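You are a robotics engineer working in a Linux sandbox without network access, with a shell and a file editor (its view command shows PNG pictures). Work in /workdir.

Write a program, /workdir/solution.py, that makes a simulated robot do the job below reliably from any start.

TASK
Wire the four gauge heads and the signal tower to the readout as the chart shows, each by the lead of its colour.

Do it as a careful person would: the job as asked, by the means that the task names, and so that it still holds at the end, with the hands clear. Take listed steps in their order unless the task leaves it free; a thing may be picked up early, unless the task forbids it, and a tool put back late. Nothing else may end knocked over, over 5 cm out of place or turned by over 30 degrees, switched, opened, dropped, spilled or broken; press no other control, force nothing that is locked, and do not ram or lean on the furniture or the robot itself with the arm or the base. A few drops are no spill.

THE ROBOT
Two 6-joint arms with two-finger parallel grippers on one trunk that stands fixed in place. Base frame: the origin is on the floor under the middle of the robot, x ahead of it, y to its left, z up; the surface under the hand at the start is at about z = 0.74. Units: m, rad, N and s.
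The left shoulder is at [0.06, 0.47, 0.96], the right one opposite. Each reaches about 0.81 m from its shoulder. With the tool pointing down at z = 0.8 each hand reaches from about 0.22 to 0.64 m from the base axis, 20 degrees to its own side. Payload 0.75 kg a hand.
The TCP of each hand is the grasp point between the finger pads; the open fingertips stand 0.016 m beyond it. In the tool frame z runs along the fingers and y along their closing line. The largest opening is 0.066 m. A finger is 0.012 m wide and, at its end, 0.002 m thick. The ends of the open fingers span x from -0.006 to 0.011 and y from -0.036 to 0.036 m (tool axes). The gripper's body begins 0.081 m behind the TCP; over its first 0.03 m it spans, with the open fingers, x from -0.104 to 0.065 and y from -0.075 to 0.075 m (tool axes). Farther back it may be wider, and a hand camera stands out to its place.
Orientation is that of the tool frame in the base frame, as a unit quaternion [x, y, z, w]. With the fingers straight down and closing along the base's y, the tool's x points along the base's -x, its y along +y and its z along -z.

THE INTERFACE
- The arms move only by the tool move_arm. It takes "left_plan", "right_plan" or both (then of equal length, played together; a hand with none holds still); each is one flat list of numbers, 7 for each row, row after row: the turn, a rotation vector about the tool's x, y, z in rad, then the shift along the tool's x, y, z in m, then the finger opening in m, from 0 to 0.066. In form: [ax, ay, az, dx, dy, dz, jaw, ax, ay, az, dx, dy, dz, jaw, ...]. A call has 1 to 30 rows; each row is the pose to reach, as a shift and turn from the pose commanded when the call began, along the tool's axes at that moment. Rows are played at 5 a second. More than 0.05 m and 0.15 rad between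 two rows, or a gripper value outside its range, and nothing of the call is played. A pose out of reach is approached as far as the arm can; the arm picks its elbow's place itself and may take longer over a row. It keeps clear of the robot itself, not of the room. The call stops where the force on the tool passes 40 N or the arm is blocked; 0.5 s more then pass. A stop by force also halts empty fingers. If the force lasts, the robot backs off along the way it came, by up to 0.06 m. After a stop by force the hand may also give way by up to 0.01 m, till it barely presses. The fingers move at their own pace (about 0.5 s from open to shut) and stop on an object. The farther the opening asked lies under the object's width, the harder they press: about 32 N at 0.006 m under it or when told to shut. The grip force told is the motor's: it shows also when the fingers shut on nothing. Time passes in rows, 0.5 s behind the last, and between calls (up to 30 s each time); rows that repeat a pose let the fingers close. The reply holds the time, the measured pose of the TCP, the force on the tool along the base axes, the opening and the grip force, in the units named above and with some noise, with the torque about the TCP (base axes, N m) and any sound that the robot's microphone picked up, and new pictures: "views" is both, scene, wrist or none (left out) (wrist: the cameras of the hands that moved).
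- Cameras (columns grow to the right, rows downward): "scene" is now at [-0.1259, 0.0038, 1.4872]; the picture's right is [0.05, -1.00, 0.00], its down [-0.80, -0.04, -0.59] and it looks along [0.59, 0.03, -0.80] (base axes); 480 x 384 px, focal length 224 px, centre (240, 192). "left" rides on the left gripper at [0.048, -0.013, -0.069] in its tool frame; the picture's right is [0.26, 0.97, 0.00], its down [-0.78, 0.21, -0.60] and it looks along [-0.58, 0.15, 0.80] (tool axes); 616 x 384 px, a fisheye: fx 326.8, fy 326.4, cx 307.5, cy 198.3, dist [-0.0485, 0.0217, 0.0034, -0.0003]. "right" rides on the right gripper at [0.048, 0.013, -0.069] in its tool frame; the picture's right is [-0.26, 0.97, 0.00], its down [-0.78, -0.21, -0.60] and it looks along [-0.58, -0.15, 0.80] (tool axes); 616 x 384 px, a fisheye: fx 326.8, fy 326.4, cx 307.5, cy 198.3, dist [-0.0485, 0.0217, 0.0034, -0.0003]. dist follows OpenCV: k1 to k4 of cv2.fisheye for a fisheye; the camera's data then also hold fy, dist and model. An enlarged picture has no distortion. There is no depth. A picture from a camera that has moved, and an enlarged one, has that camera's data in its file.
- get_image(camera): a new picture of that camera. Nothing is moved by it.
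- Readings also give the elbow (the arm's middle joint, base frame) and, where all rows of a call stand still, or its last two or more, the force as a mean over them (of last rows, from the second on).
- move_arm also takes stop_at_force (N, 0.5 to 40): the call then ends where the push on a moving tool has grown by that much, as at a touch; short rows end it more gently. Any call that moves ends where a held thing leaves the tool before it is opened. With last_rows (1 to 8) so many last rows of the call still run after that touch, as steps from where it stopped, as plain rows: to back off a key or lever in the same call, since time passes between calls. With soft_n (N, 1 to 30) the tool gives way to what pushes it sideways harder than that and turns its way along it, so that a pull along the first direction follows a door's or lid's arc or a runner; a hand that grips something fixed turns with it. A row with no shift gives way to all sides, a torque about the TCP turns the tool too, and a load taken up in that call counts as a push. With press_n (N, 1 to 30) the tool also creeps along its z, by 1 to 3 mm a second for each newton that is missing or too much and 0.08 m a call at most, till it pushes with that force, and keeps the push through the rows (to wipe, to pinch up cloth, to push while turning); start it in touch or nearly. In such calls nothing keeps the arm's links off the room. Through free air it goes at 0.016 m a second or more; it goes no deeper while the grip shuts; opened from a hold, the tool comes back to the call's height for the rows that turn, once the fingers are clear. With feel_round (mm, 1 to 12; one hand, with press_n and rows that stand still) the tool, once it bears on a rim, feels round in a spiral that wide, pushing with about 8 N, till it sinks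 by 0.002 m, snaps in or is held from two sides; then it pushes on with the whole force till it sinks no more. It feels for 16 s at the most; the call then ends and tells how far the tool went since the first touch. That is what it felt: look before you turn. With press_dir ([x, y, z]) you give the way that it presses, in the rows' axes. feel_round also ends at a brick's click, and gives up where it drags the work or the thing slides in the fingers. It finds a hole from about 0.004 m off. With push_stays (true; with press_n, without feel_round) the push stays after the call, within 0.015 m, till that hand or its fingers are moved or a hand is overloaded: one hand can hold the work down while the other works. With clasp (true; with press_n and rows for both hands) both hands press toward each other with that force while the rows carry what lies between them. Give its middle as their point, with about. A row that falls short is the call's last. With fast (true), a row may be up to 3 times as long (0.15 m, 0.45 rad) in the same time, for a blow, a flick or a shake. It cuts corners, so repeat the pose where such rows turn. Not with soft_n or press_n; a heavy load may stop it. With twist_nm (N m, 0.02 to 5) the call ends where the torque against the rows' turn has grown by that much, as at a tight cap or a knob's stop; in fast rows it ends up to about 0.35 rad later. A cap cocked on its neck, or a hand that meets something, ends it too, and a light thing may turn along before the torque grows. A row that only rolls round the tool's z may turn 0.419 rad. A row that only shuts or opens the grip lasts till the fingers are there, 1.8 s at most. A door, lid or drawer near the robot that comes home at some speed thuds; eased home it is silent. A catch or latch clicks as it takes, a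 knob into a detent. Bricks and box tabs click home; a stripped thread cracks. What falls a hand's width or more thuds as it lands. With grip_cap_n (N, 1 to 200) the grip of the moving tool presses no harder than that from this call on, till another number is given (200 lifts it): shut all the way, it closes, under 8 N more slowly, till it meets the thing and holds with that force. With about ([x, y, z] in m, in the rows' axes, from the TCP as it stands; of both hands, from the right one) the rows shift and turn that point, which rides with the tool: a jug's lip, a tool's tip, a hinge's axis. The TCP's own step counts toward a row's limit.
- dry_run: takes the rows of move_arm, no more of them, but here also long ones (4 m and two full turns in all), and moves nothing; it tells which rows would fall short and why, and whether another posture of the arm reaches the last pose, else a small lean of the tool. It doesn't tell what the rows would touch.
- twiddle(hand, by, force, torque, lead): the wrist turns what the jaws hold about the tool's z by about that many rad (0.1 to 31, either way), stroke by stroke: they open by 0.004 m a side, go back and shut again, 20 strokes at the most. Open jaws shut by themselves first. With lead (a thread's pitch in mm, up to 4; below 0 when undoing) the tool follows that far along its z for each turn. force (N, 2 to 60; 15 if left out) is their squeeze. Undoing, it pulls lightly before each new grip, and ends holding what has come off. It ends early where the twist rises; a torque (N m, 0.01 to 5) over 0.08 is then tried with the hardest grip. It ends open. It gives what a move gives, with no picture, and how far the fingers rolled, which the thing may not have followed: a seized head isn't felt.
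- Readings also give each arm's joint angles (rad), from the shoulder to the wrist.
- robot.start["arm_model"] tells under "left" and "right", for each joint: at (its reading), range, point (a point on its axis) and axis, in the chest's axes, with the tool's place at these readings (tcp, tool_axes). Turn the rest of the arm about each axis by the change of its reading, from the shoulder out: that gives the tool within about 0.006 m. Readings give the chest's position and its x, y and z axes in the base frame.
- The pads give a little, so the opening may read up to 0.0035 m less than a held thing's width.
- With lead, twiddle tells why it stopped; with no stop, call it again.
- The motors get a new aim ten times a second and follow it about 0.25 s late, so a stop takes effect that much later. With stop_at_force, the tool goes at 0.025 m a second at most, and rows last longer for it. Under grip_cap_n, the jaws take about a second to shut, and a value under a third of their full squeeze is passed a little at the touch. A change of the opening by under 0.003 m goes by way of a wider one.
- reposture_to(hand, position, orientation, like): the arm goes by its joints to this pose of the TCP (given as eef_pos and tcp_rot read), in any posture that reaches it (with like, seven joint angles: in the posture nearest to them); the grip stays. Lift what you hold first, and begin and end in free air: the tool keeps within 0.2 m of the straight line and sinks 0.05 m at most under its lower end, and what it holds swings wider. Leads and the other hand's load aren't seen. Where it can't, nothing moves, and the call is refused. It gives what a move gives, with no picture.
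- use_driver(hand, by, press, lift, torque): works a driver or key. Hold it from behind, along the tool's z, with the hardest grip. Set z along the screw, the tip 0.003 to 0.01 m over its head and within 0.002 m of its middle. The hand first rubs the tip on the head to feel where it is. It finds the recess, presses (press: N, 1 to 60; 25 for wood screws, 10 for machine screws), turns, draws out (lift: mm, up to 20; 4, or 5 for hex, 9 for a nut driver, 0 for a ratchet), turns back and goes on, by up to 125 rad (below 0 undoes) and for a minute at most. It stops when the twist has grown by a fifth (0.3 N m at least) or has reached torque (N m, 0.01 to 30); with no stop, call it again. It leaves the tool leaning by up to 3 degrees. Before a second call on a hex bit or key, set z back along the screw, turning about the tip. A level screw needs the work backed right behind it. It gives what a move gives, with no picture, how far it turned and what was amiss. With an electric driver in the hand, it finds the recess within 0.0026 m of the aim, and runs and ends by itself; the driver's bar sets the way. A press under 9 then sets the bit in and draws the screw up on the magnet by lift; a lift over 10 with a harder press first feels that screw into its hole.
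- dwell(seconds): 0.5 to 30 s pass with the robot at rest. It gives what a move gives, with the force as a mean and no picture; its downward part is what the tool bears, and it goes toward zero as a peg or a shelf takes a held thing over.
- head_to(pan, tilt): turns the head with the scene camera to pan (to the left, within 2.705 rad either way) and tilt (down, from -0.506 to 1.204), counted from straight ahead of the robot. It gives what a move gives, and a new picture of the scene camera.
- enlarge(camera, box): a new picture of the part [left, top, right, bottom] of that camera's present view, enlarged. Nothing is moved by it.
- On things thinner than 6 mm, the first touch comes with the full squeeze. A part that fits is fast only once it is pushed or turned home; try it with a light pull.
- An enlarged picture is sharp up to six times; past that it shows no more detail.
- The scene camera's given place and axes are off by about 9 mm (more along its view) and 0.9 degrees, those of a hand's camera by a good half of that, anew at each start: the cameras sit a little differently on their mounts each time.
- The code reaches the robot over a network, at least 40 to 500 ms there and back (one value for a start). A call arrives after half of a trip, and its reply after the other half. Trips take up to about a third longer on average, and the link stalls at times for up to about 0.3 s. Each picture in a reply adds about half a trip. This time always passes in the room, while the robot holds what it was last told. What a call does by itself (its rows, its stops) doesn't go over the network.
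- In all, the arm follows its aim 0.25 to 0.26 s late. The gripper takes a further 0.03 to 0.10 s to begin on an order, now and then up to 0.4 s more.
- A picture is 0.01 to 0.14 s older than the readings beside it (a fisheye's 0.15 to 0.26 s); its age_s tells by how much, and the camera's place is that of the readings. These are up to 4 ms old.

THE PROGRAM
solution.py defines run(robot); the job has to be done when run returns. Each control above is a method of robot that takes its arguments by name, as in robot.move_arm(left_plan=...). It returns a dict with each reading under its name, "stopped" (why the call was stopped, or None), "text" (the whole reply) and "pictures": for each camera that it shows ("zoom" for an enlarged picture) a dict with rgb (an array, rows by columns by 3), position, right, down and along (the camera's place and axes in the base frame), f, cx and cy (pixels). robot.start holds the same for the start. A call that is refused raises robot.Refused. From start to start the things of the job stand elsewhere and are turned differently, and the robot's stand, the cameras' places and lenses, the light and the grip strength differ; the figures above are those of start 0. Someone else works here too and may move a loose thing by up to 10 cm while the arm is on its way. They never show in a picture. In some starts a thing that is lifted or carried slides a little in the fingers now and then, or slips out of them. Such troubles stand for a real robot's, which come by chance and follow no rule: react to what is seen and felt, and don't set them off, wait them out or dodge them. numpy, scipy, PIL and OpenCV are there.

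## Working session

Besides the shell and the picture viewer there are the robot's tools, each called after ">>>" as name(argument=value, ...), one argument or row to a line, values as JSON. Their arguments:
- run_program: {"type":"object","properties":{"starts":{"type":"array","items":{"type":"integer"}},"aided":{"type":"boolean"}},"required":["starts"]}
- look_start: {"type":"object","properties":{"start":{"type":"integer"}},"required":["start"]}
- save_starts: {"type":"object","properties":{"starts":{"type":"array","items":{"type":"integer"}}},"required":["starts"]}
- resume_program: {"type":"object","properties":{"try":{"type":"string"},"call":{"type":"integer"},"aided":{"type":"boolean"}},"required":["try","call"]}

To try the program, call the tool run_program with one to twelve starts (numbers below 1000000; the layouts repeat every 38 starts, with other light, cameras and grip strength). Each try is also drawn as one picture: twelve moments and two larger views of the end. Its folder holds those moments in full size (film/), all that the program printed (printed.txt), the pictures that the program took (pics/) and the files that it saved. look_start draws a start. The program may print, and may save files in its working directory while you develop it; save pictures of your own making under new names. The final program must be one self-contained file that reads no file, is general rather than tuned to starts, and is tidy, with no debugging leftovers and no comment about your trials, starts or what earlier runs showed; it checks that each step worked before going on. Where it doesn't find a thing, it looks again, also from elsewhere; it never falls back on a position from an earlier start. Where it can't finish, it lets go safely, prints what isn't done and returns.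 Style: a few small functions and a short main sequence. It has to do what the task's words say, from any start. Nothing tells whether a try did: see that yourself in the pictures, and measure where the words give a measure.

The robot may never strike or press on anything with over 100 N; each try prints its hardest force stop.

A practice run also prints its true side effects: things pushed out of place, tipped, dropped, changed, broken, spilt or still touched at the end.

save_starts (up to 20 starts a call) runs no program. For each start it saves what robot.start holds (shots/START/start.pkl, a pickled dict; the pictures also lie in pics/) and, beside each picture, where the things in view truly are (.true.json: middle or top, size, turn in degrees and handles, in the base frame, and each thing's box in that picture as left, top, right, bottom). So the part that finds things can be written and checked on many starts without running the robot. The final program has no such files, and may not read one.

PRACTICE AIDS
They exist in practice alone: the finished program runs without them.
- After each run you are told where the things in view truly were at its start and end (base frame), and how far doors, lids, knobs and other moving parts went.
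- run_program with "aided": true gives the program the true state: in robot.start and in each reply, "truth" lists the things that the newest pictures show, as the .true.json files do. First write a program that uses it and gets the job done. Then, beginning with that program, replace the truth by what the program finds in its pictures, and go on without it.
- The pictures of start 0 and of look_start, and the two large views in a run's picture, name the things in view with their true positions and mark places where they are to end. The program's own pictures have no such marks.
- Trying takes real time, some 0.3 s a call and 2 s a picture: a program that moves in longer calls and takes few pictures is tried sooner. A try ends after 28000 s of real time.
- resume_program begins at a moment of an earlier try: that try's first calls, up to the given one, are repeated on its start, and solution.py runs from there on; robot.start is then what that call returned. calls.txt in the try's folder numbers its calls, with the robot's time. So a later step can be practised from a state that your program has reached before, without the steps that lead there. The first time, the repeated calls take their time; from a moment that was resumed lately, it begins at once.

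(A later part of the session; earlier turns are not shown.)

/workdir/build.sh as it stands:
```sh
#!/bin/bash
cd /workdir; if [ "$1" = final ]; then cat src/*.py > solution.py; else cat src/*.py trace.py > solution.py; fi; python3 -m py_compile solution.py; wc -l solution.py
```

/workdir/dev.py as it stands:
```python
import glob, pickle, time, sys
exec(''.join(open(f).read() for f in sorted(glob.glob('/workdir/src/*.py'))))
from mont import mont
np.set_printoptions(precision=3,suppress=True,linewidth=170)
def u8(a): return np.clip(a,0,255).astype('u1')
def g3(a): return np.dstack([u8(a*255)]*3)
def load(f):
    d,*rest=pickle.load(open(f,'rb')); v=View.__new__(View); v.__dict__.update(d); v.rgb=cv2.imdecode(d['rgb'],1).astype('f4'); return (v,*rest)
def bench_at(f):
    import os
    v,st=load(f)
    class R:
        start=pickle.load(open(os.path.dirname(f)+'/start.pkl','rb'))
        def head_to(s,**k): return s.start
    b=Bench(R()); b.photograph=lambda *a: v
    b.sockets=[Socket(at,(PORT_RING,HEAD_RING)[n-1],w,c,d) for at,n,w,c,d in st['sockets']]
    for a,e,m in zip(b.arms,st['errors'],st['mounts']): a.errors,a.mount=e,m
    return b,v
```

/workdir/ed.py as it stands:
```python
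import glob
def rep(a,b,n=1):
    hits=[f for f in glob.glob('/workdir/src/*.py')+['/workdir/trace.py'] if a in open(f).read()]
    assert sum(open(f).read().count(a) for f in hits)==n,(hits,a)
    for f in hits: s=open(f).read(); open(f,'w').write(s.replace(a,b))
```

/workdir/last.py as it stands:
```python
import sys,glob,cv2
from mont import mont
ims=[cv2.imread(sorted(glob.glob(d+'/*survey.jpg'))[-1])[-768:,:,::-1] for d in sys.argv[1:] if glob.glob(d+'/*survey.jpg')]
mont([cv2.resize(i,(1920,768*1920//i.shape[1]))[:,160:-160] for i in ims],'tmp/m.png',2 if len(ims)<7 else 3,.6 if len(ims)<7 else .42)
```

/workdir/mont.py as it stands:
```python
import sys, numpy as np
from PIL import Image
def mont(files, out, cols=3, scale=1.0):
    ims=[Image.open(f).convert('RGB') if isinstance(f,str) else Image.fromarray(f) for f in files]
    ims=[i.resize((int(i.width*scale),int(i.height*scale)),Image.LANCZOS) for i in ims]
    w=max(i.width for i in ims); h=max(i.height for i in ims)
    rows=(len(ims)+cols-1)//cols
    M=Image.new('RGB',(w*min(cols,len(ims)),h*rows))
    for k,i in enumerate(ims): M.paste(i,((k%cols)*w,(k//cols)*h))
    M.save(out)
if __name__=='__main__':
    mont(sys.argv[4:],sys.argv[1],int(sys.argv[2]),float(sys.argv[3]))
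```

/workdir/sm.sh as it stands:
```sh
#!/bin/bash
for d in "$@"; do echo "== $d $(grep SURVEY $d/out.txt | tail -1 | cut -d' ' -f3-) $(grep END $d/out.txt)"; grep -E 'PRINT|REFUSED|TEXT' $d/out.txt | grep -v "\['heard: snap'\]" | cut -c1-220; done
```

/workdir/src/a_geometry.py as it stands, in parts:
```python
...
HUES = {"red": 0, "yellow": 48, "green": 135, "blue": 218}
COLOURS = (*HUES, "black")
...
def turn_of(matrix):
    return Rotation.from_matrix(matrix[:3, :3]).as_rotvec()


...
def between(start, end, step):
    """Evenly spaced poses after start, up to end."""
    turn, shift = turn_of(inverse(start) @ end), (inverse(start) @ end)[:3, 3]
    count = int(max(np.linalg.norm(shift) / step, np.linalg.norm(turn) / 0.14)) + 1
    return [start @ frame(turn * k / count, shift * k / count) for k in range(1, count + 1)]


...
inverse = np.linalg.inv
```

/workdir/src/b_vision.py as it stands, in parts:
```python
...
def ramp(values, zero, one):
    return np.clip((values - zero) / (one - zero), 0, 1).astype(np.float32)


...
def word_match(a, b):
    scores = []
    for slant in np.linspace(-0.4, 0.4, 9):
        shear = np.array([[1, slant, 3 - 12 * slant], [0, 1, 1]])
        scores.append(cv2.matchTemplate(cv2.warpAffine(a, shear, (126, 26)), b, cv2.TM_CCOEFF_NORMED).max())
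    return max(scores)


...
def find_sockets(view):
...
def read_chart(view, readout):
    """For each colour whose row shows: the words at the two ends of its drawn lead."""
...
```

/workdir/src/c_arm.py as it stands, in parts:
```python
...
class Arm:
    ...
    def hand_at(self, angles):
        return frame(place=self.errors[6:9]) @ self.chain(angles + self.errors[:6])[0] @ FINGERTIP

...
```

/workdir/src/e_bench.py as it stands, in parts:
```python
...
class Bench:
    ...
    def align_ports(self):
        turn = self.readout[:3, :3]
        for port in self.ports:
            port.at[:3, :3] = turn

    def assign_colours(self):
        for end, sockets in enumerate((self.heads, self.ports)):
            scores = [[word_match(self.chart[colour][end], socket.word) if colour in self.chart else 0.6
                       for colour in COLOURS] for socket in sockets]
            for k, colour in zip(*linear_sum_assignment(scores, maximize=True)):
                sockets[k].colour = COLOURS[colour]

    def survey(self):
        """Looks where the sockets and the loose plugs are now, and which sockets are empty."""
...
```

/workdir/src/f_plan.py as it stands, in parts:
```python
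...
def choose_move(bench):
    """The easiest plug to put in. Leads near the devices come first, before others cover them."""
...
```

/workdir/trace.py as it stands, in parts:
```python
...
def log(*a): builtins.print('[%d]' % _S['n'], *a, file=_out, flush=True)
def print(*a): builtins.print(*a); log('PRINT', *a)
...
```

>>> run_program(
  starts=[2,4,5,6],
)

```text
start 2: the program ran to its end; ended at 88 s after 58 calls; force stops 0; side effects: none; picture: runs/013_start2/film.png
truly, at the start (base frame, m): blue lead middle [0.222, -0.018, 0.743]; blue plug middle [0.215, 0.118, 0.747], turned 165.0 degrees; blue plug middle [0.258, 0.113, 0.747], turned 20.0 degrees; yellow lead middle [0.238, 0.379, 0.743]; yellow plug middle [0.239, 0.243, 0.747], turned 15.0 degrees; yellow plug middle [0.282, 0.25, 0.747], turned -173.0 degrees; green lead middle [0.25, -0.214, 0.744]; green plug middle [0.226, -0.079, 0.747], turned 2.0 degrees; green plug middle [0.269, -0.081, 0.747], turned -5.0 degrees; red lead middle [0.411, 0.168, 0.743]; red plug middle [0.408, 0.271, 0.747], turned -146.0 degrees; red plug middle [0.443, 0.297, 0.747], turned -160.0 degrees; black lead middle [0.294, -0.183, 0.743]; black plug middle [0.338, -0.055, 0.747], turned -17.0 degrees; black plug middle [0.377, -0.075, 0.747], turned -7.0 degrees; runout head middle [0.469, -0.092, 0.787], turned -93.0 degrees
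truly, at the end (base frame, m): blue lead middle [0.222, -0.018, 0.743]; blue plug middle [0.215, 0.118, 0.747], turned 165.0 degrees; blue plug middle [0.258, 0.113, 0.747], turned 20.0 degrees; yellow lead middle [0.238, 0.379, 0.743]; yellow plug middle [0.239, 0.243, 0.747], turned 15.0 degrees; yellow plug middle [0.282, 0.25, 0.747], turned -173.0 degrees; green lead middle [0.25, -0.214, 0.744]; green plug middle [0.226, -0.079, 0.747], turned 2.0 degrees; green plug middle [0.269, -0.081, 0.747], turned -5.0 degrees; red lead middle [0.411, 0.168, 0.743]; red plug middle [0.408, 0.271, 0.747], turned -146.0 degrees; red plug middle [0.443, 0.297, 0.747], turned -160.0 degrees; black lead middle [0.294, -0.183, 0.743]; black plug middle [0.338, -0.055, 0.747], turned -17.0 degrees; black plug middle [0.377, -0.075, 0.747], turned -7.0 degrees; thickness head middle [0.456, 0.489, 0.815], turned -71.0 degrees
Traceback (most recent call last):
  File "solution.py", line 1166, in _
    try: old(Proxy(robot))
         ~~~^^^^^^^^^^^^^^
  File "solution.py", line 1065, in run
    bench.read_station()
    ~~~~~~~~~~~~~~~~~~^^
  File "solution.py", line 1099, in <lambda>
    new = lambda *a, **k: f(old, *a, **k)
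                          ~^^^^^^^^^^^^^^
  File "solution.py", line 1141, in _
    try: old(b)
         ~~~^^^
  File "solution.py", line 835, in read_station
    self.chart = read_chart(view, self.readout)
                 ~~~~~~~~~~^^^^^^^^^^^^^^^^^^^^
  File "solution.py", line 388, in read_chart
    mask = morph(likeness(rgb, colour) > 0.5, cv2.MORPH_OPEN, 3)
                 ~~~~~~~~^^^^^^^^^^^^^
  File "solution.py", line 187, in likeness
    off = np.abs((hue - HUES[colour] + 180) % 360 - 180)
                        ~~~~^^^^^^^^
KeyError: 'black'

start 4: the program ran to its end; ended at 85 s after 58 calls; force stops 0; side effects: none; picture: runs/013_start4/film.png
truly, at the start (base frame, m): blue lead middle [0.364, -0.033, 0.744]; blue plug middle [0.289, 0.085, 0.747], turned 23.0 degrees; blue plug middle [0.335, 0.095, 0.747], turned 29.0 degrees; yellow lead middle [0.443, 0.411, 0.743]; yellow plug middle [0.37, 0.295, 0.747], turned -18.0 degrees; yellow plug middle [0.41, 0.278, 0.747], turned 154.0 degrees; green lead middle [0.369, -0.272, 0.744]; green plug middle [0.286, -0.163, 0.747], turned 27.0 degrees; green plug middle [0.324, -0.143, 0.747], turned 29.0 degrees; red lead middle [0.386, 0.036, 0.743]; red plug middle [0.37, 0.172, 0.747], turned 173.0 degrees; red plug middle [0.414, 0.17, 0.747], turned 173.0 degrees; black lead middle [0.385, -0.28, 0.745]; black plug middle [0.408, -0.14, 0.747], turned 164.0 degrees; black plug middle [0.445, -0.166, 0.747], turned -11.0 degrees; gauge readout middle [0.541, 0.063, 0.8], turned -87.0 degrees
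truly, at the end (base frame, m): blue lead middle [0.364, -0.033, 0.744]; blue plug middle [0.289, 0.085, 0.747], turned 23.0 degrees; blue plug middle [0.335, 0.095, 0.747], turned 29.0 degrees; yellow lead middle [0.443, 0.411, 0.743]; yellow plug middle [0.37, 0.295, 0.747], turned -18.0 degrees; yellow plug middle [0.41, 0.278, 0.747], turned 154.0 degrees; green lead middle [0.369, -0.272, 0.744]; green plug middle [0.286, -0.163, 0.747], turned 27.0 degrees; green plug middle [0.324, -0.143, 0.747], turned 29.0 degrees; red lead middle [0.386, 0.036, 0.743]; red plug middle [0.37, 0.172, 0.747], turned 173.0 degrees; red plug middle [0.414, 0.17, 0.747], turned 173.0 degrees; black lead middle [0.385, -0.28, 0.745]; black plug middle [0.408, -0.14, 0.747], turned 164.0 degrees; black plug middle [0.445, -0.166, 0.747], turned -11.0 degrees; thickness head middle [0.556, 0.424, 0.815], turned -83.0 degrees
Traceback (most recent call last):
  File "solution.py", line 1166, in _
    try: old(Proxy(robot))
         ~~~^^^^^^^^^^^^^^
  File "solution.py", line 1065, in run
    bench.read_station()
    ~~~~~~~~~~~~~~~~~~^^
  File "solution.py", line 1099, in <lambda>
    new = lambda *a, **k: f(old, *a, **k)
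                          ~^^^^^^^^^^^^^^
  File "solution.py", line 1141, in _
    try: old(b)
         ~~~^^^
  File "solution.py", line 835, in read_station
    self.chart = read_chart(view, self.readout)
                 ~~~~~~~~~~^^^^^^^^^^^^^^^^^^^^
  File "solution.py", line 388, in read_chart
    mask = morph(likeness(rgb, colour) > 0.5, cv2.MORPH_OPEN, 3)
                 ~~~~~~~~^^^^^^^^^^^^^
  File "solution.py", line 187, in likeness
    off = np.abs((hue - HUES[colour] + 180) % 360 - 180)
                        ~~~~^^^^^^^^
KeyError: 'black'

start 5: the program ran to its end; ended at 100 s after 58 calls; force stops 0; side effects: none; picture: runs/013_start5/film.png
truly, at the start (base frame, m): blue lead middle [0.363, 0.071, 0.743]; blue plug middle [0.303, 0.193, 0.747], turned -168.0 degrees; blue plug middle [0.344, 0.206, 0.747], turned 28.0 degrees; yellow lead middle [0.429, 0.336, 0.743]; yellow plug middle [0.404, 0.208, 0.747], turned -11.0 degrees; yellow plug middle [0.446, 0.198, 0.747], turned 165.0 degrees; green lead middle [0.348, -0.351, 0.743]; green plug middle [0.298, -0.225, 0.747], turned -172.0 degrees; green plug middle [0.341, -0.216, 0.747], turned 18.0 degrees; red lead middle [0.333, -0.112, 0.743]; red plug middle [0.387, 0.013, 0.747], turned 141.0 degrees; red plug middle [0.424, -0.011, 0.747], turned 140.0 degrees; black lead middle [0.463, -0.323, 0.743]; black plug middle [0.419, -0.195, 0.747], turned -175.0 degrees; black plug middle [0.462, -0.187, 0.747], turned 16.0 degrees; gauge readout middle [0.539, 0.015, 0.8], turned -87.0 degrees
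truly, at the end (base frame, m): blue lead middle [0.363, 0.071, 0.743]; blue plug middle [0.303, 0.193, 0.747], turned -168.0 degrees; blue plug middle [0.344, 0.206, 0.747], turned 28.0 degrees; yellow lead middle [0.429, 0.336, 0.743]; yellow plug middle [0.404, 0.208, 0.747], turned -11.0 degrees; yellow plug middle [0.446, 0.198, 0.747], turned 165.0 degrees; green lead middle [0.348, -0.351, 0.743]; green plug middle [0.298, -0.225, 0.747], turned -172.0 degrees; green plug middle [0.341, -0.216, 0.747], turned 18.0 degrees; red lead middle [0.333, -0.112, 0.743]; red plug middle [0.387, 0.013, 0.747], turned 141.0 degrees; red plug middle [0.424, -0.011, 0.747], turned 140.0 degrees; black lead middle [0.463, -0.323, 0.743]; black plug middle [0.419, -0.195, 0.747], turned -175.0 degrees; black plug middle [0.462, -0.187, 0.747], turned 16.0 degrees; thickness head middle [0.511, 0.351, 0.815], turned -76.0 degrees
Traceback (most recent call last):
  File "solution.py", line 1166, in _
    try: old(Proxy(robot))
         ~~~^^^^^^^^^^^^^^
  File "solution.py", line 1065, in run
    bench.read_station()
    ~~~~~~~~~~~~~~~~~~^^
  File "solution.py", line 1099, in <lambda>
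    new = lambda *a, **k: f(old, *a, **k)
                          ~^^^^^^^^^^^^^^
  File "solution.py", line 1141, in _
    try: old(b)
         ~~~^^^
  File "solution.py", line 835, in read_station
    self.chart = read_chart(view, self.readout)
                 ~~~~~~~~~~^^^^^^^^^^^^^^^^^^^^
  File "solution.py", line 388, in read_chart
    mask = morph(likeness(rgb, colour) > 0.5, cv2.MORPH_OPEN, 3)
                 ~~~~~~~~^^^^^^^^^^^^^
  File "solution.py", line 187, in likeness
    off = np.abs((hue - HUES[colour] + 180) % 360 - 180)
                        ~~~~^^^^^^^^
KeyError: 'black'

start 6: the program ran to its end; ended at 110 s after 58 calls; force stops 0; side effects: none; picture: runs/013_start6/film.png
truly, at the start (base frame, m): blue lead middle [0.335, 0.042, 0.748]; blue plug middle [0.274, 0.162, 0.747], turned -163.0 degrees; blue plug middle [0.315, 0.175, 0.747], turned 22.0 degrees; yellow lead middle [0.47, 0.373, 0.743]; yellow plug middle [0.381, 0.27, 0.747], turned -27.0 degrees; yellow plug middle [0.418, 0.247, 0.747], turned 145.0 degrees; green lead middle [0.38, -0.321, 0.744]; green plug middle [0.299, -0.213, 0.748], turned -125.0 degrees; green plug middle [0.336, -0.191, 0.748], turned -122.0 degrees; red lead middle [0.311, -0.087, 0.743]; red plug middle [0.373, 0.034, 0.747], turned 138.0 degrees; red plug middle [0.409, 0.007, 0.747], turned 117.0 degrees; black lead middle [0.347, -0.3, 0.744]; black plug middle [0.412, -0.181, 0.747], turned -36.0 degrees; black plug middle [0.446, -0.207, 0.747], turned -39.0 degrees; gauge readout middle [0.531, 0.004, 0.8], turned -94.0 degrees
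truly, at the end (base frame, m): blue lead middle [0.335, 0.042, 0.748]; blue plug middle [0.274, 0.162, 0.747], turned -163.0 degrees; blue plug middle [0.315, 0.175, 0.747], turned 22.0 degrees; yellow lead middle [0.47, 0.373, 0.743]; yellow plug middle [0.381, 0.27, 0.747], turned -27.0 degrees; yellow plug middle [0.418, 0.247, 0.747], turned 145.0 degrees; green lead middle [0.38, -0.321, 0.744]; green plug middle [0.299, -0.213, 0.748], turned -125.0 degrees; green plug middle [0.336, -0.191, 0.748], turned -122.0 degrees; red lead middle [0.311, -0.087, 0.743]; red plug middle [0.373, 0.034, 0.747], turned 138.0 degrees; red plug middle [0.409, 0.007, 0.747], turned 117.0 degrees; black lead middle [0.347, -0.3, 0.744]; black plug middle [0.412, -0.181, 0.747], turned -36.0 degrees; black plug middle [0.446, -0.207, 0.747], turned -39.0 degrees; signal tower middle [0.55, -0.418, 0.814], turned -107.0 degrees
Traceback (most recent call last):
  File "solution.py", line 1166, in _
    try: old(Proxy(robot))
         ~~~^^^^^^^^^^^^^^
  File "solution.py", line 1065, in run
    bench.read_station()
    ~~~~~~~~~~~~~~~~~~^^
  File "solution.py", line 1099, in <lambda>
    new = lambda *a, **k: f(old, *a, **k)
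                          ~^^^^^^^^^^^^^^
  File "solution.py", line 1141, in _
    try: old(b)
         ~~~^^^
  File "solution.py", line 835, in read_station
    self.chart = read_chart(view, self.readout)
                 ~~~~~~~~~~^^^^^^^^^^^^^^^^^^^^
  File "solution.py", line 388, in read_chart
    mask = morph(likeness(rgb, colour) > 0.5, cv2.MORPH_OPEN, 3)
                 ~~~~~~~~^^^^^^^^^^^^^
  File "solution.py", line 187, in likeness
    off = np.abs((hue - HUES[colour] + 180) % 360 - 180)
                        ~~~~^^^^^^^^
KeyError: 'black'
```

```bash
cd /workdir; ./sm.sh runs/013_*; python3 last.py runs/013_*
```

```text
== runs/013_start2  [58] END t 110 88.0
[58] PRINT Traceback (most recent call last):
== runs/013_start4  [58] END t 107 84.9
[58] PRINT Traceback (most recent call last):
== runs/013_start5  [58] END t 118 100.0
[58] PRINT Traceback (most recent call last):
== runs/013_start6  [58] END t 124 109.5
[58] PRINT Traceback (most recent call last):Traceback (most recent call last):
  File "/workdir/last.py", line 4, in <module>
    mont([cv2.resize(i,(1920,768*1920//i.shape[1]))[:,160:-160] for i in ims],'tmp/m.png',2 if len(ims)<7 else 3,.6 if len(ims)<7 else .42)
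    ~~~~^^^^^^^^^^^^^^^^^^^^^^^^^^^^^^^^^^^^^^^^^^^^^^^^^^^^^^^^^^^^^^^^^^^^^^^^^^^^^^^^^^^^^^^^^^^^^^^^^^^^^^^^^^^^^^^^^^^^^^^^^^^^^^^^^^^
  File "/workdir/mont.py", line 6, in mont
    w=max(i.width for i in ims); h=max(i.height for i in ims)
ValueError: max() iterable argument is empty
```

View /workdir/tmp/m.png

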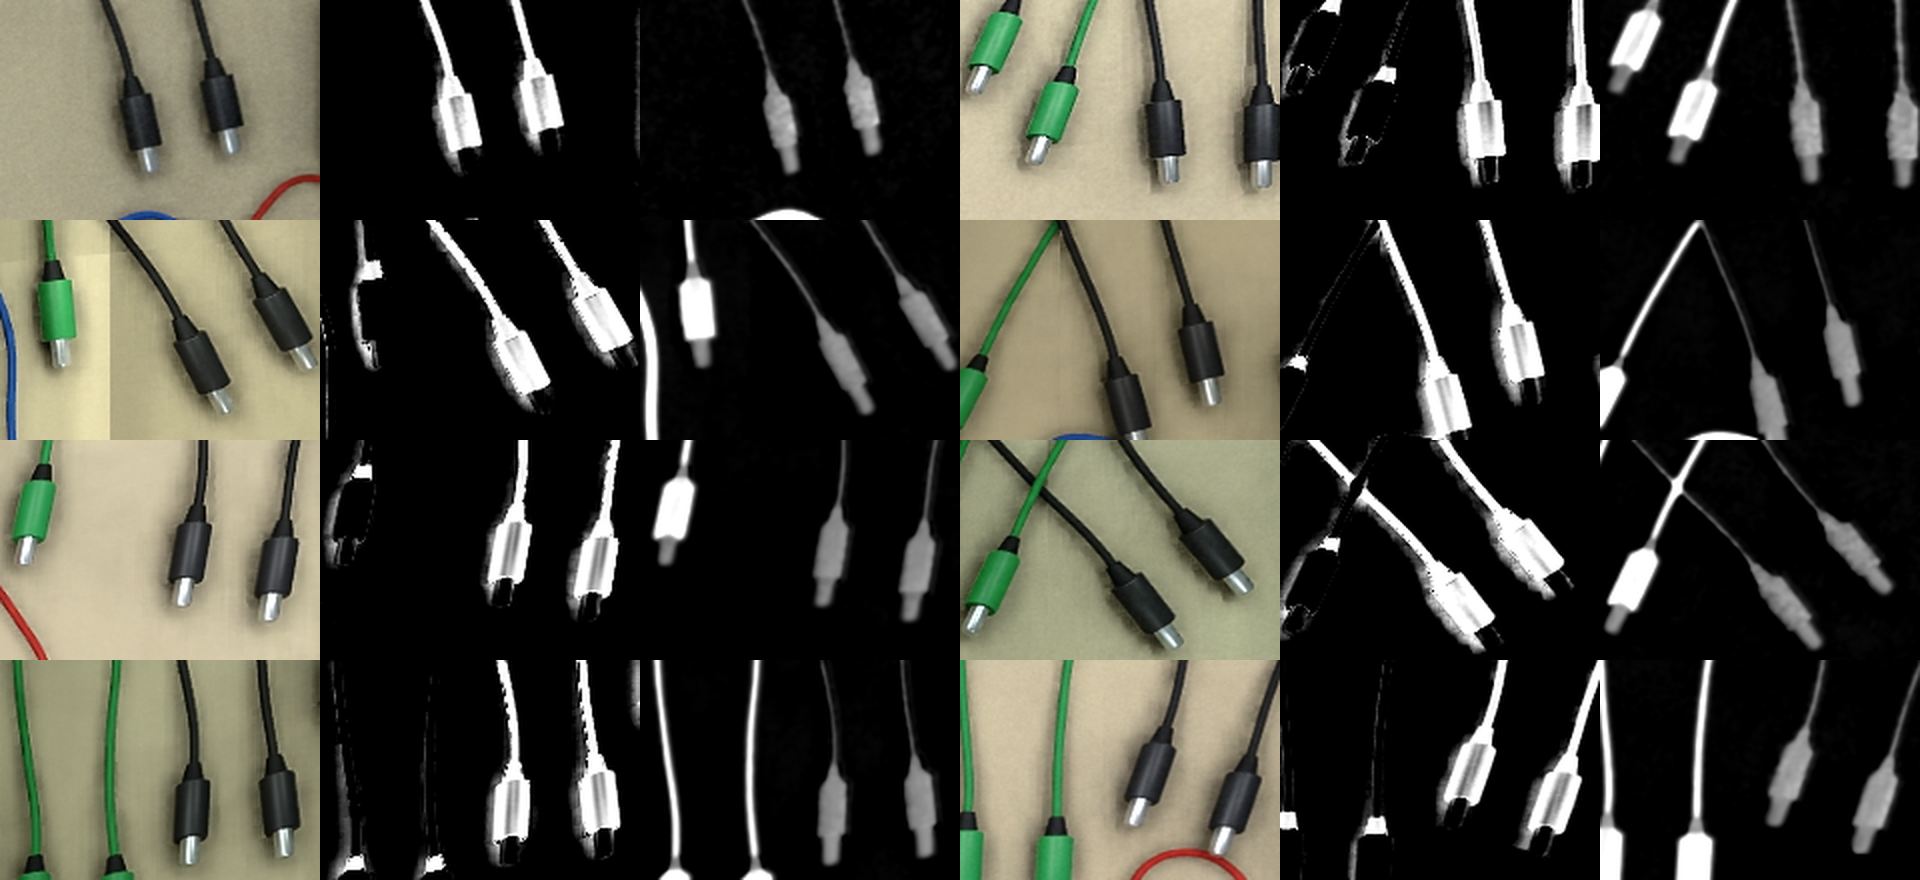

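```bash
cd /workdir && python3 - <<'E'
from ed import rep
rep('''    off = np.abs((hue - HUES''','''    if colour == "black":
        return ramp(value / np.percentile(value[::4, ::4], 80), 0.68, 0.23) * ramp(strength, 0.5, 0.33)
    off = np.abs((hue - HUES''')
rep("np.linalg.norm(arrive - leave) / 0.025, np.abs(last - arm.angles).max() / 0.1)) + 2","np.linalg.norm(arrive - leave) / step, turning / 0.125)) + 2")
rep("for hand in between(a, b, 0.03)] or [goal]","for hand in between(a, b, step)] or [goal]")
rep('''
        def way(height, back):''','''        turns = [arm.hand_at(angles) for angles in np.linspace(arm.angles, last, 9)]
        turning = 8 * max(np.linalg.norm(turn_of(inverse(a) @ b)) for a, b in zip(turns, turns[1:]))
        step = 0.03 if len(load) else 0.044

        def way(height, back):''')
rep("except Exception: print(traceback.format_exc()[-900:])","except Exception as e: print('CRASH', repr(e)); log(traceback.format_exc())")
E
cat > t5.py <<'E'
from dev import *
for f in sys.argv[1:]:
    b,v=bench_at(f+'/v001_station.pkl'); b.sockets=find_sockets(v); b.align_ports(); b.chart=read_chart(v,b.readout); b.assign_colours(); b.survey(); m=choose_move(b)
    marg=[]
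    for k,G in enumerate((b.heads,b.ports)):
        M=np.array([[word_match(b.chart[c][k],s.word) if c in b.chart else .6 for c in COLOURS] for s in G]); sc=sorted(M[range(len(G)),p].sum() for p in itertools.permutations(range(5),len(G))); marg.append(sc[-1]-sc[-2])
    print(f,len(b.chart),''.join(s.colour[:3]+' ' for s in sorted(b.sockets,key=lambda s:-s.at[1,3])),np.array(marg),len(b.plugs),m and (m.arm.side,m.plug.colour,m.pick_roll,m.place_roll))
E
python3 t5.py runs/013_* runs/012_*; ./build.sh
```

```text
runs/013_start2 5 blu yel yel blu red gre bla gre red bla  [0.928 0.103] 9 ('right', 'black', 0, -9)
runs/013_start4 5 blu yel yel blu red gre bla gre red bla  [0.838 0.123] 10 ('right', 'black', -8, 0)
runs/013_start5 5 blu yel yel blu red gre bla gre red bla  [0.943 0.12 ] 10 ('left', 'yellow', 0, 0)
runs/013_start6 5 blu yel yel blu red gre bla gre red bla  [0.884 0.141] 10 ('left', 'yellow', 8, 0)
runs/012_start0 5 blu yel yel blu red gre bla gre red bla  [0.966 0.112] 10 ('right', 'black', -16, 0)
1173 solution.py
```

>>> run_program(
  starts=[2,4,6],
)

```text
start 2: the program ran to its end; ended at 391 s after 341 calls; force stops 0; side effects: none; picture: runs/014_start2/film.png
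truly, at the start (base frame, m): blue lead middle [0.222, -0.018, 0.743]; blue plug middle [0.215, 0.118, 0.747], turned 165.0 degrees; blue plug middle [0.258, 0.113, 0.747], turned 20.0 degrees; yellow lead middle [0.238, 0.379, 0.743]; yellow plug middle [0.239, 0.243, 0.747], turned 15.0 degrees; yellow plug middle [0.282, 0.25, 0.747], turned -173.0 degrees; green lead middle [0.25, -0.214, 0.744]; green plug middle [0.226, -0.079, 0.747], turned 2.0 degrees; green plug middle [0.269, -0.081, 0.747], turned -5.0 degrees; red lead middle [0.411, 0.168, 0.743]; red plug middle [0.408, 0.271, 0.747], turned -146.0 degrees; red plug middle [0.443, 0.297, 0.747], turned -160.0 degrees; black lead middle [0.294, -0.183, 0.743]; black plug middle [0.338, -0.055, 0.747], turned -17.0 degrees; black plug middle [0.377, -0.075, 0.747], turned -7.0 degrees; runout head middle [0.469, -0.092, 0.787], turned -93.0 degrees
truly, at the end (base frame, m): blue lead middle [0.301, 0.044, 0.749]; blue plug middle [0.208, 0.129, 0.748], turned -10.0 degrees; blue plug middle [0.45, 0.156, 0.77], turned -82.0 degrees; yellow lead middle [0.346, 0.264, 0.754]; yellow plug middle [0.486, 0.309, 0.77], turned -57.0 degrees; yellow plug middle [0.442, 0.202, 0.77], turned -74.0 degrees; green lead middle [0.31, -0.005, 0.755]; green plug middle [0.463, 0.065, 0.77], turned 99.0 degrees; green plug middle [0.412, -0.092, 0.77], turned -93.0 degrees; red lead middle [0.411, 0.168, 0.743]; red plug middle [0.408, 0.271, 0.747], turned -146.0 degrees; black lead middle [0.424, -0.146, 0.76]; black plug middle [0.532, -0.294, 0.77], turned -102.0 degrees; black plug middle [0.47, 0.019, 0.77], turned -80.0 degrees; thickness head middle [0.456, 0.489, 0.815], turned -71.0 degrees; bore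 head middle [0.54, 0.331, 0.797], turned -68.0 degrees
Not done: a blue plug is not in.
Not done: a red plug is not in.
Not done: a red plug is not in.

start 4: the program ran to its end; ended at 554 s after 495 calls; force stops 0; side effects: none; picture: runs/014_start4/film.png
truly, at the start (base frame, m): blue lead middle [0.364, -0.033, 0.744]; blue plug middle [0.289, 0.085, 0.747], turned 23.0 degrees; blue plug middle [0.335, 0.095, 0.747], turned 29.0 degrees; yellow lead middle [0.443, 0.411, 0.743]; yellow plug middle [0.37, 0.295, 0.747], turned -18.0 degrees; yellow plug middle [0.41, 0.278, 0.747], turned 154.0 degrees; green lead middle [0.369, -0.272, 0.744]; green plug middle [0.286, -0.163, 0.747], turned 27.0 degrees; green plug middle [0.324, -0.143, 0.747], turned 29.0 degrees; red lead middle [0.386, 0.036, 0.743]; red plug middle [0.37, 0.172, 0.747], turned 173.0 degrees; red plug middle [0.414, 0.17, 0.747], turned 173.0 degrees; black lead middle [0.385, -0.28, 0.745]; black plug middle [0.408, -0.14, 0.747], turned 164.0 degrees; black plug middle [0.445, -0.166, 0.747], turned -11.0 degrees; gauge readout middle [0.541, 0.063, 0.8], turned -87.0 degrees
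truly, at the end (base frame, m): blue lead middle [0.379, 0.264, 0.756]; blue plug middle [0.499, 0.417, 0.77], turned -91.0 degrees; blue plug middle [0.479, 0.115, 0.77], turned -93.0 degrees; yellow lead middle [0.4, 0.255, 0.752]; yellow plug middle [0.48, 0.161, 0.77], turned -81.0 degrees; yellow plug middle [0.541, 0.255, 0.77], turned -59.0 degrees; green lead middle [0.42, -0.125, 0.753]; green plug middle [0.478, 0.023, 0.77], turned 93.0 degrees; green plug middle [0.484, -0.127, 0.77], turned 109.0 degrees; red lead middle [0.378, 0.025, 0.747]; red plug middle [0.37, 0.172, 0.748], turned 173.0 degrees; red plug middle [0.479, 0.069, 0.77], turned 90.0 degrees; black lead middle [0.441, -0.201, 0.765]; black plug middle [0.478, -0.024, 0.77], turned -90.0 degrees; thickness head middle [0.556, 0.424, 0.815], turned -83.0 degrees; signal tower middle [0.59, -0.37, 0.814], turned -105.0 degrees
Trying again: the yellow plug did not click.
Not done: a red plug is not in.

start 6: the program ran to its end; ended at 128 s after 78 calls; force stops 0; side effects: none; picture: runs/014_start6/film.png
truly, at the start (base frame, m): blue lead middle [0.335, 0.042, 0.748]; blue plug middle [0.274, 0.162, 0.747], turned -163.0 degrees; blue plug middle [0.315, 0.175, 0.747], turned 22.0 degrees; yellow lead middle [0.47, 0.373, 0.743]; yellow plug middle [0.381, 0.27, 0.747], turned -27.0 degrees; yellow plug middle [0.418, 0.247, 0.747], turned 145.0 degrees; green lead middle [0.38, -0.321, 0.744]; green plug middle [0.299, -0.213, 0.748], turned -125.0 degrees; green plug middle [0.336, -0.191, 0.748], turned -122.0 degrees; red lead middle [0.311, -0.087, 0.743]; red plug middle [0.373, 0.034, 0.747], turned 138.0 degrees; red plug middle [0.409,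 0.007, 0.747], turned 117.0 degrees; black lead middle [0.347, -0.3, 0.744]; black plug middle [0.412, -0.181, 0.747], turned -36.0 degrees; black plug middle [0.446, -0.207, 0.747], turned -39.0 degrees; gauge readout middle [0.531, 0.004, 0.8], turned -94.0 degrees
truly, at the end (base frame, m): blue lead middle [0.335, 0.042, 0.748]; blue plug middle [0.274, 0.162, 0.747], turned -163.0 degrees; blue plug middle [0.315, 0.175, 0.747], turned 22.0 degrees; yellow lead middle [0.469, 0.371, 0.743]; yellow plug middle [0.381, 0.27, 0.748], turned -27.0 degrees; yellow plug middle [0.419, 0.242, 0.748], turned -21.0 degrees; green lead middle [0.38, -0.321, 0.744]; green plug middle [0.299, -0.213, 0.748], turned -125.0 degrees; green plug middle [0.336, -0.191, 0.748], turned -122.0 degrees; red lead middle [0.311, -0.087, 0.743]; red plug middle [0.373, 0.034, 0.747], turned 138.0 degrees; red plug middle [0.409, 0.007, 0.747], turned 117.0 degrees; black lead middle [0.347, -0.3, 0.744]; black plug middle [0.412, -0.181, 0.747], turned -36.0 degrees; black plug middle [0.446, -0.207, 0.747], turned -39.0 degrees; bore head middle [0.535, 0.23, 0.797], turned -84.0 degrees
Trying again: the yellow plug is not well between the fingers.
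CRASH Setback('the left arm was stopped: stopped in row 1 (left hand): the held thing left the tool; the commanded pose is now the measured one')
```

```bash
cd /workdir; ./sm.sh runs/014_*; rm tmp/m.png; python3 last.py runs/014_*
```

```text
== runs/014_start2 v058_survey.jpg done 7 plugs 2 t 508 [341] END t 509 388.9
[341] PRINT Not done: a blue plug is not in.
[341] PRINT Not done: a red plug is not in.
[341] PRINT Not done: a red plug is not in.
== runs/014_start4 v094_survey.jpg done 9 plugs 1 t 740 [495] END t 740 552.5
[175] PRINT Trying again: the yellow plug did not click.
[495] PRINT Not done: a red plug is not in.
== runs/014_start6 v002_survey.jpg done 0 plugs 10 t 105 [78] END t 126 128.0
[77] PRINT Trying again: the yellow plug is not well between the fingers.
[78] TEXT move_arm ['stopped in row 1 (left hand): the held thing left the tool; the commanded pose is now the measured one']
[78] PRINT CRASH Setback('the left arm was stopped: stopped in row 1 (left hand): the held thing left the tool; the commanded pose is now the measured one')
```

View /workdir/tmp/m.png

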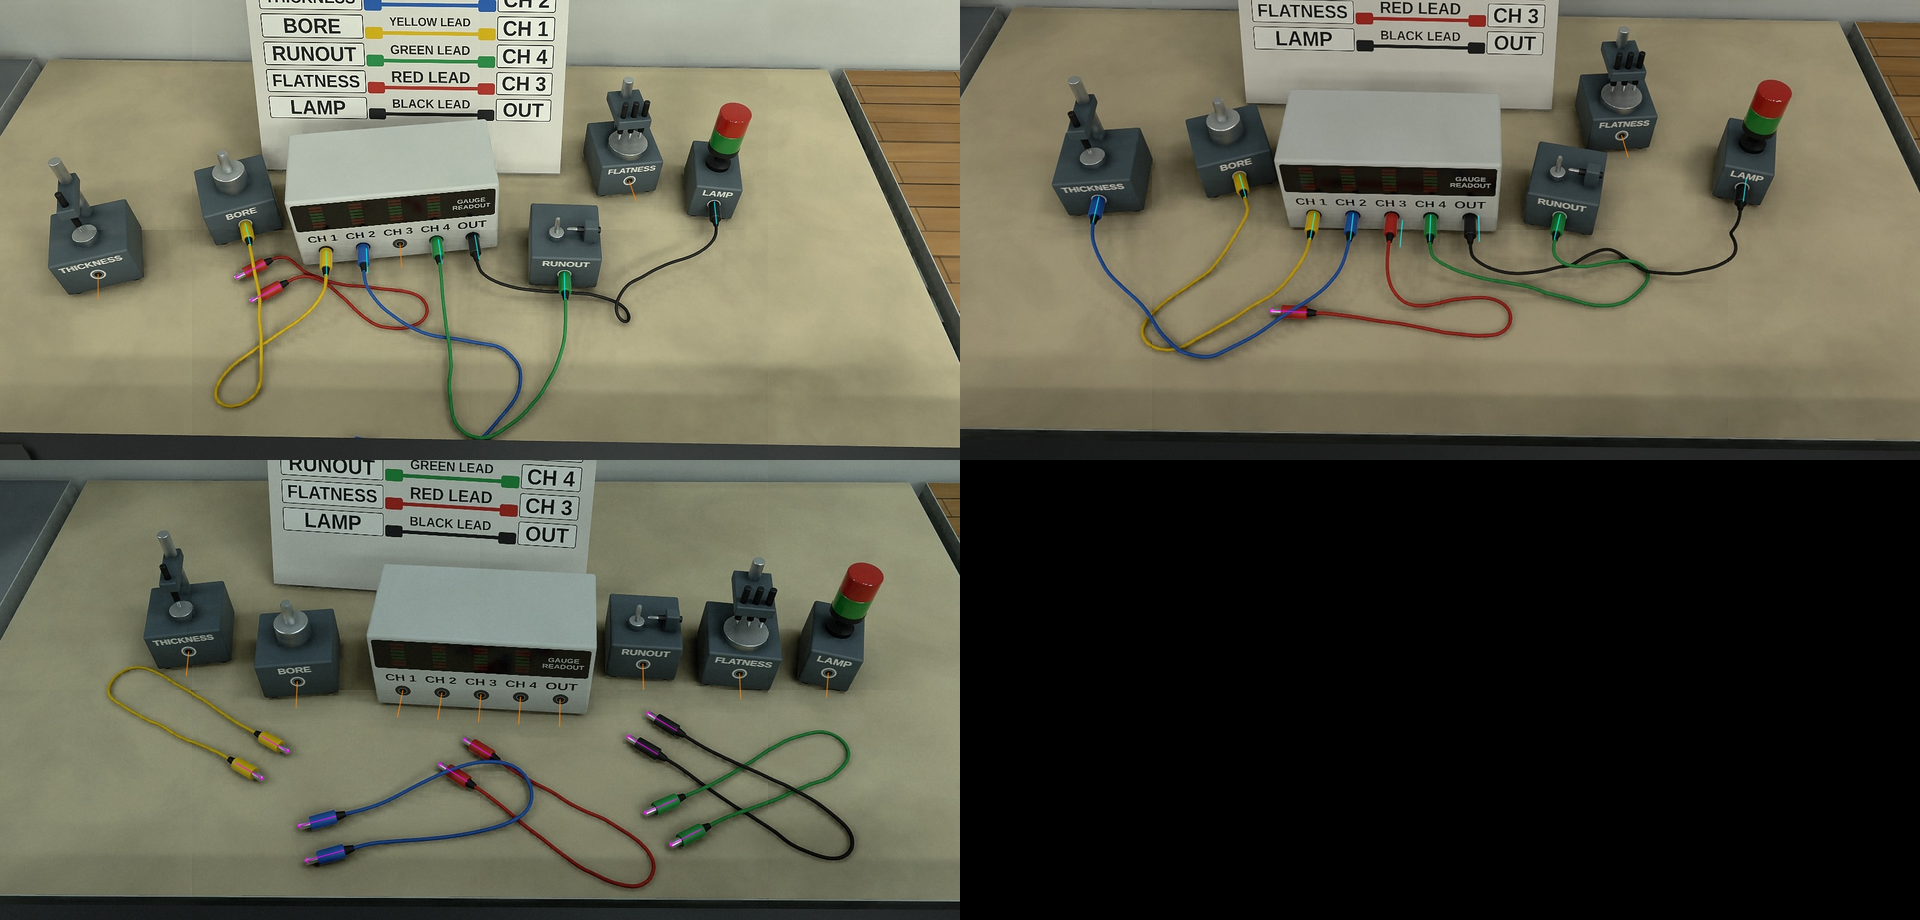

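```bash
cd /workdir && grep CAL runs/014_start6/out.txt | cut -c1-400; grep adjust runs/014_start6/out.txt | tail -1; awk '/MOVE/{n++} n==1' runs/014_start6/out.txt | cut -c1-190; grep -hE 'entered|HOME' runs/014_start[24]/out.txt | paste - - | cut -c1-190; awk -F'[][]' '$2>=150 && $2<=180' runs/014_start4/out.txt | cut -c1-170
```

```text
[58] CAL cam [-0.3 -0.   0.2] [ 6.3 -0.7 12.5] (array([ 0.4,  0.2,  0.3,  0.5, -0.7,  6.5]), array([-0.5,  0.5,  3.9]), array([-0.6, -0.1,  0.2]), array([-40. , -12.5,  82.6])) (array([ 0.3,  0.7,  0.9, -3. ,  0.9,  3.5]), array([-0.4,  2.7,  9.9]), array([ 0.4,  0.2, -0.1]), array([-45.8,  14.4,  87.8]))
[58]   adjust 8:0.07 6:0.07 5:0.09 4:0.06 4:0.14 4:0.11 3:0.22 2:0.14 3:0.12 9:0.16 7:0.12 7:0.25 5:0.12 4:0.27 4:0.19 5:0.28 3:0.21 2:0.21
[67] MOVE left yellow (409.0 232.5 747.4 y-122.7 r0.0 t-0.0) grip (-18.0 0.0 -4.2 y-0.0 r0.0 t20.0) rolls 8 0 -> (487.9 220.3 770.0 y6.1 r0.0 t-0.0)
[68]     go l 25 (419.2 247.4 788.2 y-122.7 r8.0 t20.0) err [-0.1  0.7 -2.4] F [0.6, -0.6, 0.9] 0.0292
[69]     go l 1 (419.2 247.4 773.2 y-122.7 r8.0 t20.0) err [-0.4  0.2 -1.4] F [1.1, -0.8, 2.5] 0.0292
[70]   plug v003_yellow.jpg (407.4 230.5 747.2 y-122.8 r0.0 t1.5) d (2.6 -0.2 -0.2 y-0.1 r0.0 t1.5) f 0.87 hand in plug (-19.9 0.3 25.2 y-0.2 r7.8 t18.3)
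[71]     go l 1 (417.6 245.3 759.0 y-122.8 r8.0 t20.0) err [-0.5 -0.2 -0.4] F [1.3, -0.7, 1.1] 0.0292
[72]   plug v004_yellow.jpg (407.3 230.5 747.4 y-122.6 r-0.0 t1.1) d (0.0 -0.1 0.3 y0.2 r-0.0 t1.1) f 0.86 hand in plug (-17.3 0.4 11.5 y-0.2 r8.1 t18.8)
[73]     go l 1 (417.5 245.4 751.3 y-122.6 r8.0 t20.0) err [ 2.7 -1.1  0.9] F [-2.5, 0.4, 2.0] 0.0292
[74]     go l 1 (417.5 245.4 743.3 y-122.6 r8.0 t20.0) err [1.2 0.1 1. ] F [-1.8, 1.2, 6.9] 0.0292
[76]     go l 3 (417.5 245.4 783.3 y-122.6 r8.0 t20.0) err [-1.2  1.4 -4.4] F [0.7, -0.5, -3.4] 0.0
[77]   plug v005_yellow.jpg (401.9 225.0 786.1 y-121.9 r7.5 t-5.9) d (8.1 0.5 2.9 y0.8 r0.0 t-6.1) f 0.17 hand in plug (-25.2 -0.2 -9.9 y-0.8 r0.0 t26.1)
[77] PRINT Trying again: the yellow plug is not well between the fingers.
[78] TEXT move_arm ['stopped in row 1 (left hand): the held thing left the tool; the commanded pose is now the measured one']
[78] PRINT CRASH Setback('the left arm was stopped: stopped in row 1 (left hand): the held thing left the tool; the commanded pose is now the measured one')
[78] Traceback (most recent call last):
  File "solution.py", line 1171, in _
    try: old(Proxy(robot))
         ~~~^^^^^^^^^^^^^^
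  File "solution.py", line 1076, in run
    carry_out(bench, move)
    ~~~~~~~~~^^^^^^^^^^^^^
  File "solution.py", line 1104, in <lambda>
    new = lambda *a, **k: f(old, *a, **k)
                          ~^^^^^^^^^^^^^^
  File "solution.py", line 1162, in _
[89]   entered (-7.3 -0.5 -1.0 y-0.3 r-9.2 t-0.1)	[94]   HOME black 1 right (1.5 -0.9 -0.8 y1.2 r-9.0 t0.5) True [-11.1, -4.2, -5.0]
[128]   entered (-6.8 -0.1 -0.6 y-0.4 r-0.2 t-0.4)	[132]   HOME black 2 right (2.6 -0.7 1.6 y0.5 r0.0 t-0.1) True [-14.4, -0.4, -3.4]
[166]   entered (-8.4 -0.5 -0.4 y0.2 r-0.2 t-0.5)	[171]   HOME green 2 right (2.1 -2.7 -0.1 y1.7 r-0.7 t0.4) True [-13.2, -2.4, -5.5]
[205]   entered (-8.6 -0.3 -0.9 y-0.3 r0.2 t-0.1)	[210]   HOME blue 1 left (1.5 -1.3 -1.1 y-1.7 r1.0 t1.0) True [-17.2, -0.8, -4.1]
[246]   entered (-5.0 -0.4 -0.8 y-0.1 r17.8 t-0.2)	[249]   HOME green 1 right (2.2 -0.7 -1.2 y0.8 r17.3 t0.7) True [-15.1, -5.0, -2.8]
[283]   entered (-8.9 -0.3 -0.8 y-0.1 r0.1 t-0.0)	[288]   HOME yellow 1 left (5.0 2.0 0.3 y-1.9 r0.6 t1.0) True [-10.5, -1.2, -5.5]
[322]   entered (-7.6 0.3 -0.6 y0.2 r-17.8 t-0.5)	[327]   HOME yellow 2 left (0.6 -0.4 -0.3 y-0.8 r-18.2 t0.1) True [-12.9, -4.0, -7.4]
[89]   entered (-7.6 0.1 -0.5 y0.1 r-0.3 t-0.2)	[94]   HOME black 1 right (5.3 -2.1 0.5 y1.6 r-0.8 t1.6) True [-10.5, 0.0, -4.9]
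[130]   entered (-8.5 -0.7 -0.7 y0.1 r0.3 t-0.3)	[134]   HOME red 1 left (0.4 -0.3 -0.3 y-1.6 r0.4 t0.7) True [-12.4, 1.6, -4.1]
[168]   entered (-8.1 -0.4 -0.6 y0.4 r-0.1 t0.0)	[175]   HOME yellow 1 left (18.3 9.7 4.0 y-1.6 r0.2 t2.9) False [-4.0, -4.8, -9.9]
[221]   entered (-7.6 0.0 -1.1 y-0.0 r-17.8 t0.0)	[225]   HOME yellow 2 left (0.4 0.5 -0.2 y-1.4 r-18.4 t1.3) True [-9.3, -5.4, -4.6]
[259]   entered (-8.7 -0.2 -1.2 y-0.0 r0.1 t-0.2)	[266]   HOME blue 1 left (2.9 1.0 -0.5 y-2.1 r0.3 t0.9) True [-15.0, 0.6, -6.6]
[320]   entered (-8.2 -0.6 0.4 y0.0 r-0.3 t-0.2)	[327]   HOME black 2 right (14.3 -1.7 11.5 y1.5 r0.1 t2.0) True [-14.3, 2.0, -0.8]
[361]   entered (-6.0 0.3 -0.9 y-0.2 r0.0 t-0.4)	[365]   HOME blue 2 left (1.7 0.6 -0.1 y-0.5 r-0.2 t0.0) True [-15.7, -1.0, -3.9]
[399]   entered (-8.8 -0.2 -0.3 y-0.1 r9.2 t-0.0)	[404]   HOME green 2 right (1.2 -1.4 -0.1 y1.0 r9.0 t0.9) True [-10.9, 3.1, -4.4]
[439]   entered (-5.7 0.1 -1.4 y-0.6 r18.0 t-0.3)	[442]   HOME green 1 right (0.1 0.2 -1.1 y-0.0 r17.0 t0.4) True [-12.5, -2.1, -1.7]
[477]   entered (-6.8 -0.6 -1.2 y0.4 r0.1 t-0.2)	[481]   HOME yellow 1 left (1.8 -0.1 -1.2 y-0.7 r0.6 t-0.5) True [-15.6, 2.7, -3.6]
[150]     go l 1 (412.9 281.1 773.2 y-113.8 r0.0 t20.0) err [-1.5  1.5 -2.4] F [-2.2, 1.9, 1.3] 0.0285
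[151]   plug v019_yellow.jpg (405.0 262.8 746.8 y-113.1 r-0.0 t1.2) d (2.0 0.1 -0.6 y0.6 r-0.0 t1.2) f 0.88 hand in plug (-20.3 -1.8 24.4 y-0.7 r-0.2 t18.5)
[152]     go l 1 (412.1 279.3 758.6 y-113.1 r0.0 t20.0) err [ 2.4 -0.6  0.7] F [0.7, -0.7, 0.3] 0.0285
[153]   plug v020_yellow.jpg (405.1 262.5 746.9 y-113.2 r0.0 t0.9) d (0.2 0.2 0.1 y-0.0 r0.0 t0.9) f 0.88 hand in plug (-18.4 2.3 12.7 y-0.1 r0.6 t19.0)
[154]     go l 1 (412.2 279.1 750.7 y-113.2 r0.0 t20.0) err [ 0.3  0.9 -0.9] F [-0.6, 0.1, 1.2] 0.0285
[155]     go l 1 (412.2 279.1 742.7 y-113.2 r0.0 t20.0) err [-0.4  0.6 -0. ] F [-0.9, 0.1, 1.3] 0.0285
[157]     go l 3 (412.2 279.1 782.7 y-113.2 r0.0 t20.0) err [-1.   1.5 -4.9] F [0.2, 0.1, -2.4] 0.0137
[158]   plug v021_yellow.jpg (404.1 263.7 783.1 y-113.4 r-0.6 t0.6) d (0.2 0.2 1.1 y0.2 r-0.0 t0.8) f 0.83 hand in plug (-18.3 -0.1 -5.1 y-0.2 r-0.0 t19.2)
[159]     go l 21 (424.2 142.6 764.9 y5.1 r-0.0 t19.2) err [ 2.3 -0.2  2.5] F [0.9, -1.0, 0.2] 0.0137
[160]     go l 1 (431.2 143.2 764.9 y5.1 r-0.0 t19.2) err [-1.4  1.3 -1.4] F [-2.5, 2.4, 1.3] 0.0137
[161]   plug v022_yellow.jpg (447.9 146.1 768.4 y4.7 r0.1 t-0.6) d (-0.1 -0.2 -0.1 y-0.7 r-0.0 t-0.1) f 0.74 hand in plug (-18.1 -0.2 -5.1 y0.4 r-0.0 t19.4)
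[161]   ring1 v023_ring.jpg (477.7 146.7 771.2 y4.7 r0.0 t-0.0) d (0.4 -0.9 1.2 y-0.5 r0.0 t-0.0) f 0.93
[162]     go l 1 (438.7 143.3 766.2 y5.2 r-0.0 t19.4) err [-0.1  1.7 -0.9] F [-2.4, 3.1, 0.4] 0.0137
[163]   plug v024_yellow.jpg (456.6 146.4 770.5 y4.1 r0.2 t0.0) d (-0.1 -0.3 0.1 y-0.4 r-0.0 t-0.0) f 0.76 hand in plug (-18.0 -0.0 -5.2 y0.9 r-0.0 t19.4)
[163]   ring1 v025_ring.jpg (477.8 146.7 771.1 y4.5 r0.0 t-0.0) d (0.1 -0.0 -0.1 y-0.2 r0.0 t-0.0) f 0.69
[164]     go l 1 (441.8 143.9 766.0 y5.4 r-0.0 t19.4) err [-0.2 -0.2 -0.4] F [-2.6, 3.1, 0.3] 0.0137
[165]     go l 1 (444.8 144.1 766.0 y5.4 r-0.0 t19.4) err [ 0.6 -0.3 -0.7] F [-3.1, 3.2, 1.3] 0.0137
[166]     go l 1 (448.8 144.4 766.0 y5.4 r-0.0 t19.4) err [-0.7 -0.   0.5] F [-2.6, 3.2, 1.0] 0.0137
[167]     go l 1 (451.8 144.6 766.0 y5.4 r-0.0 t19.4) err [-1.9 -0.6 -0.7] F [-4.1, 2.8, 0.3] 0.0137
[168]     go l 1 (454.8 144.9 766.0 y5.4 r-0.0 t19.4) err [-3.  -0.8 -0.7] F [-6.6, 4.5, 1.8] 0.0137
[168]   entered (-8.1 -0.4 -0.6 y0.4 r-0.1 t0.0)
[169]     push 7 (452.5 144.4 765.5 y5.6 r-0.0 t19.5) F [-6.3, 1.2, -2.9] 0.0137
[170]     push 9 (454.0 145.1 765.9 y5.3 r0.2 t19.8) F [-6.4, -1.5, -5.3] 0.0137
[171]     push 11 (455.8 145.3 766.5 y4.9 r0.3 t20.2) F [-9.2, -1.7, -4.2] 0.0137
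[172]     push 12 (457.0 146.0 766.7 y4.4 r0.5 t20.4) F [-12.1, 0.0, -4.0] 0.0137
[173]     push 13 (458.6 146.2 766.7 y4.2 r0.4 t20.5) F [-12.2, -0.7, -2.0] 0.0137
[174]     push 14 (464.8 149.4 767.2 y4.2 r0.3 t21.3) F [-11.8, -0.2, -4.7] 0.0137
[175]     push 15 (477.6 157.0 769.1 y3.8 r0.2 t22.3) F [-4.0, -4.8, -9.9] 0.0137
[175]   HOME yellow 1 left (18.3 9.7 4.0 y-1.6 r0.2 t2.9) False [-4.0, -4.8, -9.9]
[175] PRINT Trying again: the yellow plug did not click.
[176]     go l 2 (452.6 155.3 769.1 y3.8 r0.2 t22.3) err [-0.8 -1.2 -2.2] F [2.7, -3.5, -3.3] 0.0137
[177]     go l 21 (412.9 281.1 746.2 y-113.8 r0.0 t20.0) err [ 1.5 -0.6  3.4] F [0.4, 0.3, 1.3] 0.0137
[178]     push 0 (414.1 280.3 749.4 y-113.7 r0.2 t19.8) F [0.1, 0.1, -0.4] 0.0137
[180]     go l 2 (418.8 291.2 782.5 y-113.7 r0.2 t19.8) err [-0.5 -0.7 -0.7] F [0.4, 0.1, -3.2] 0.0296
```

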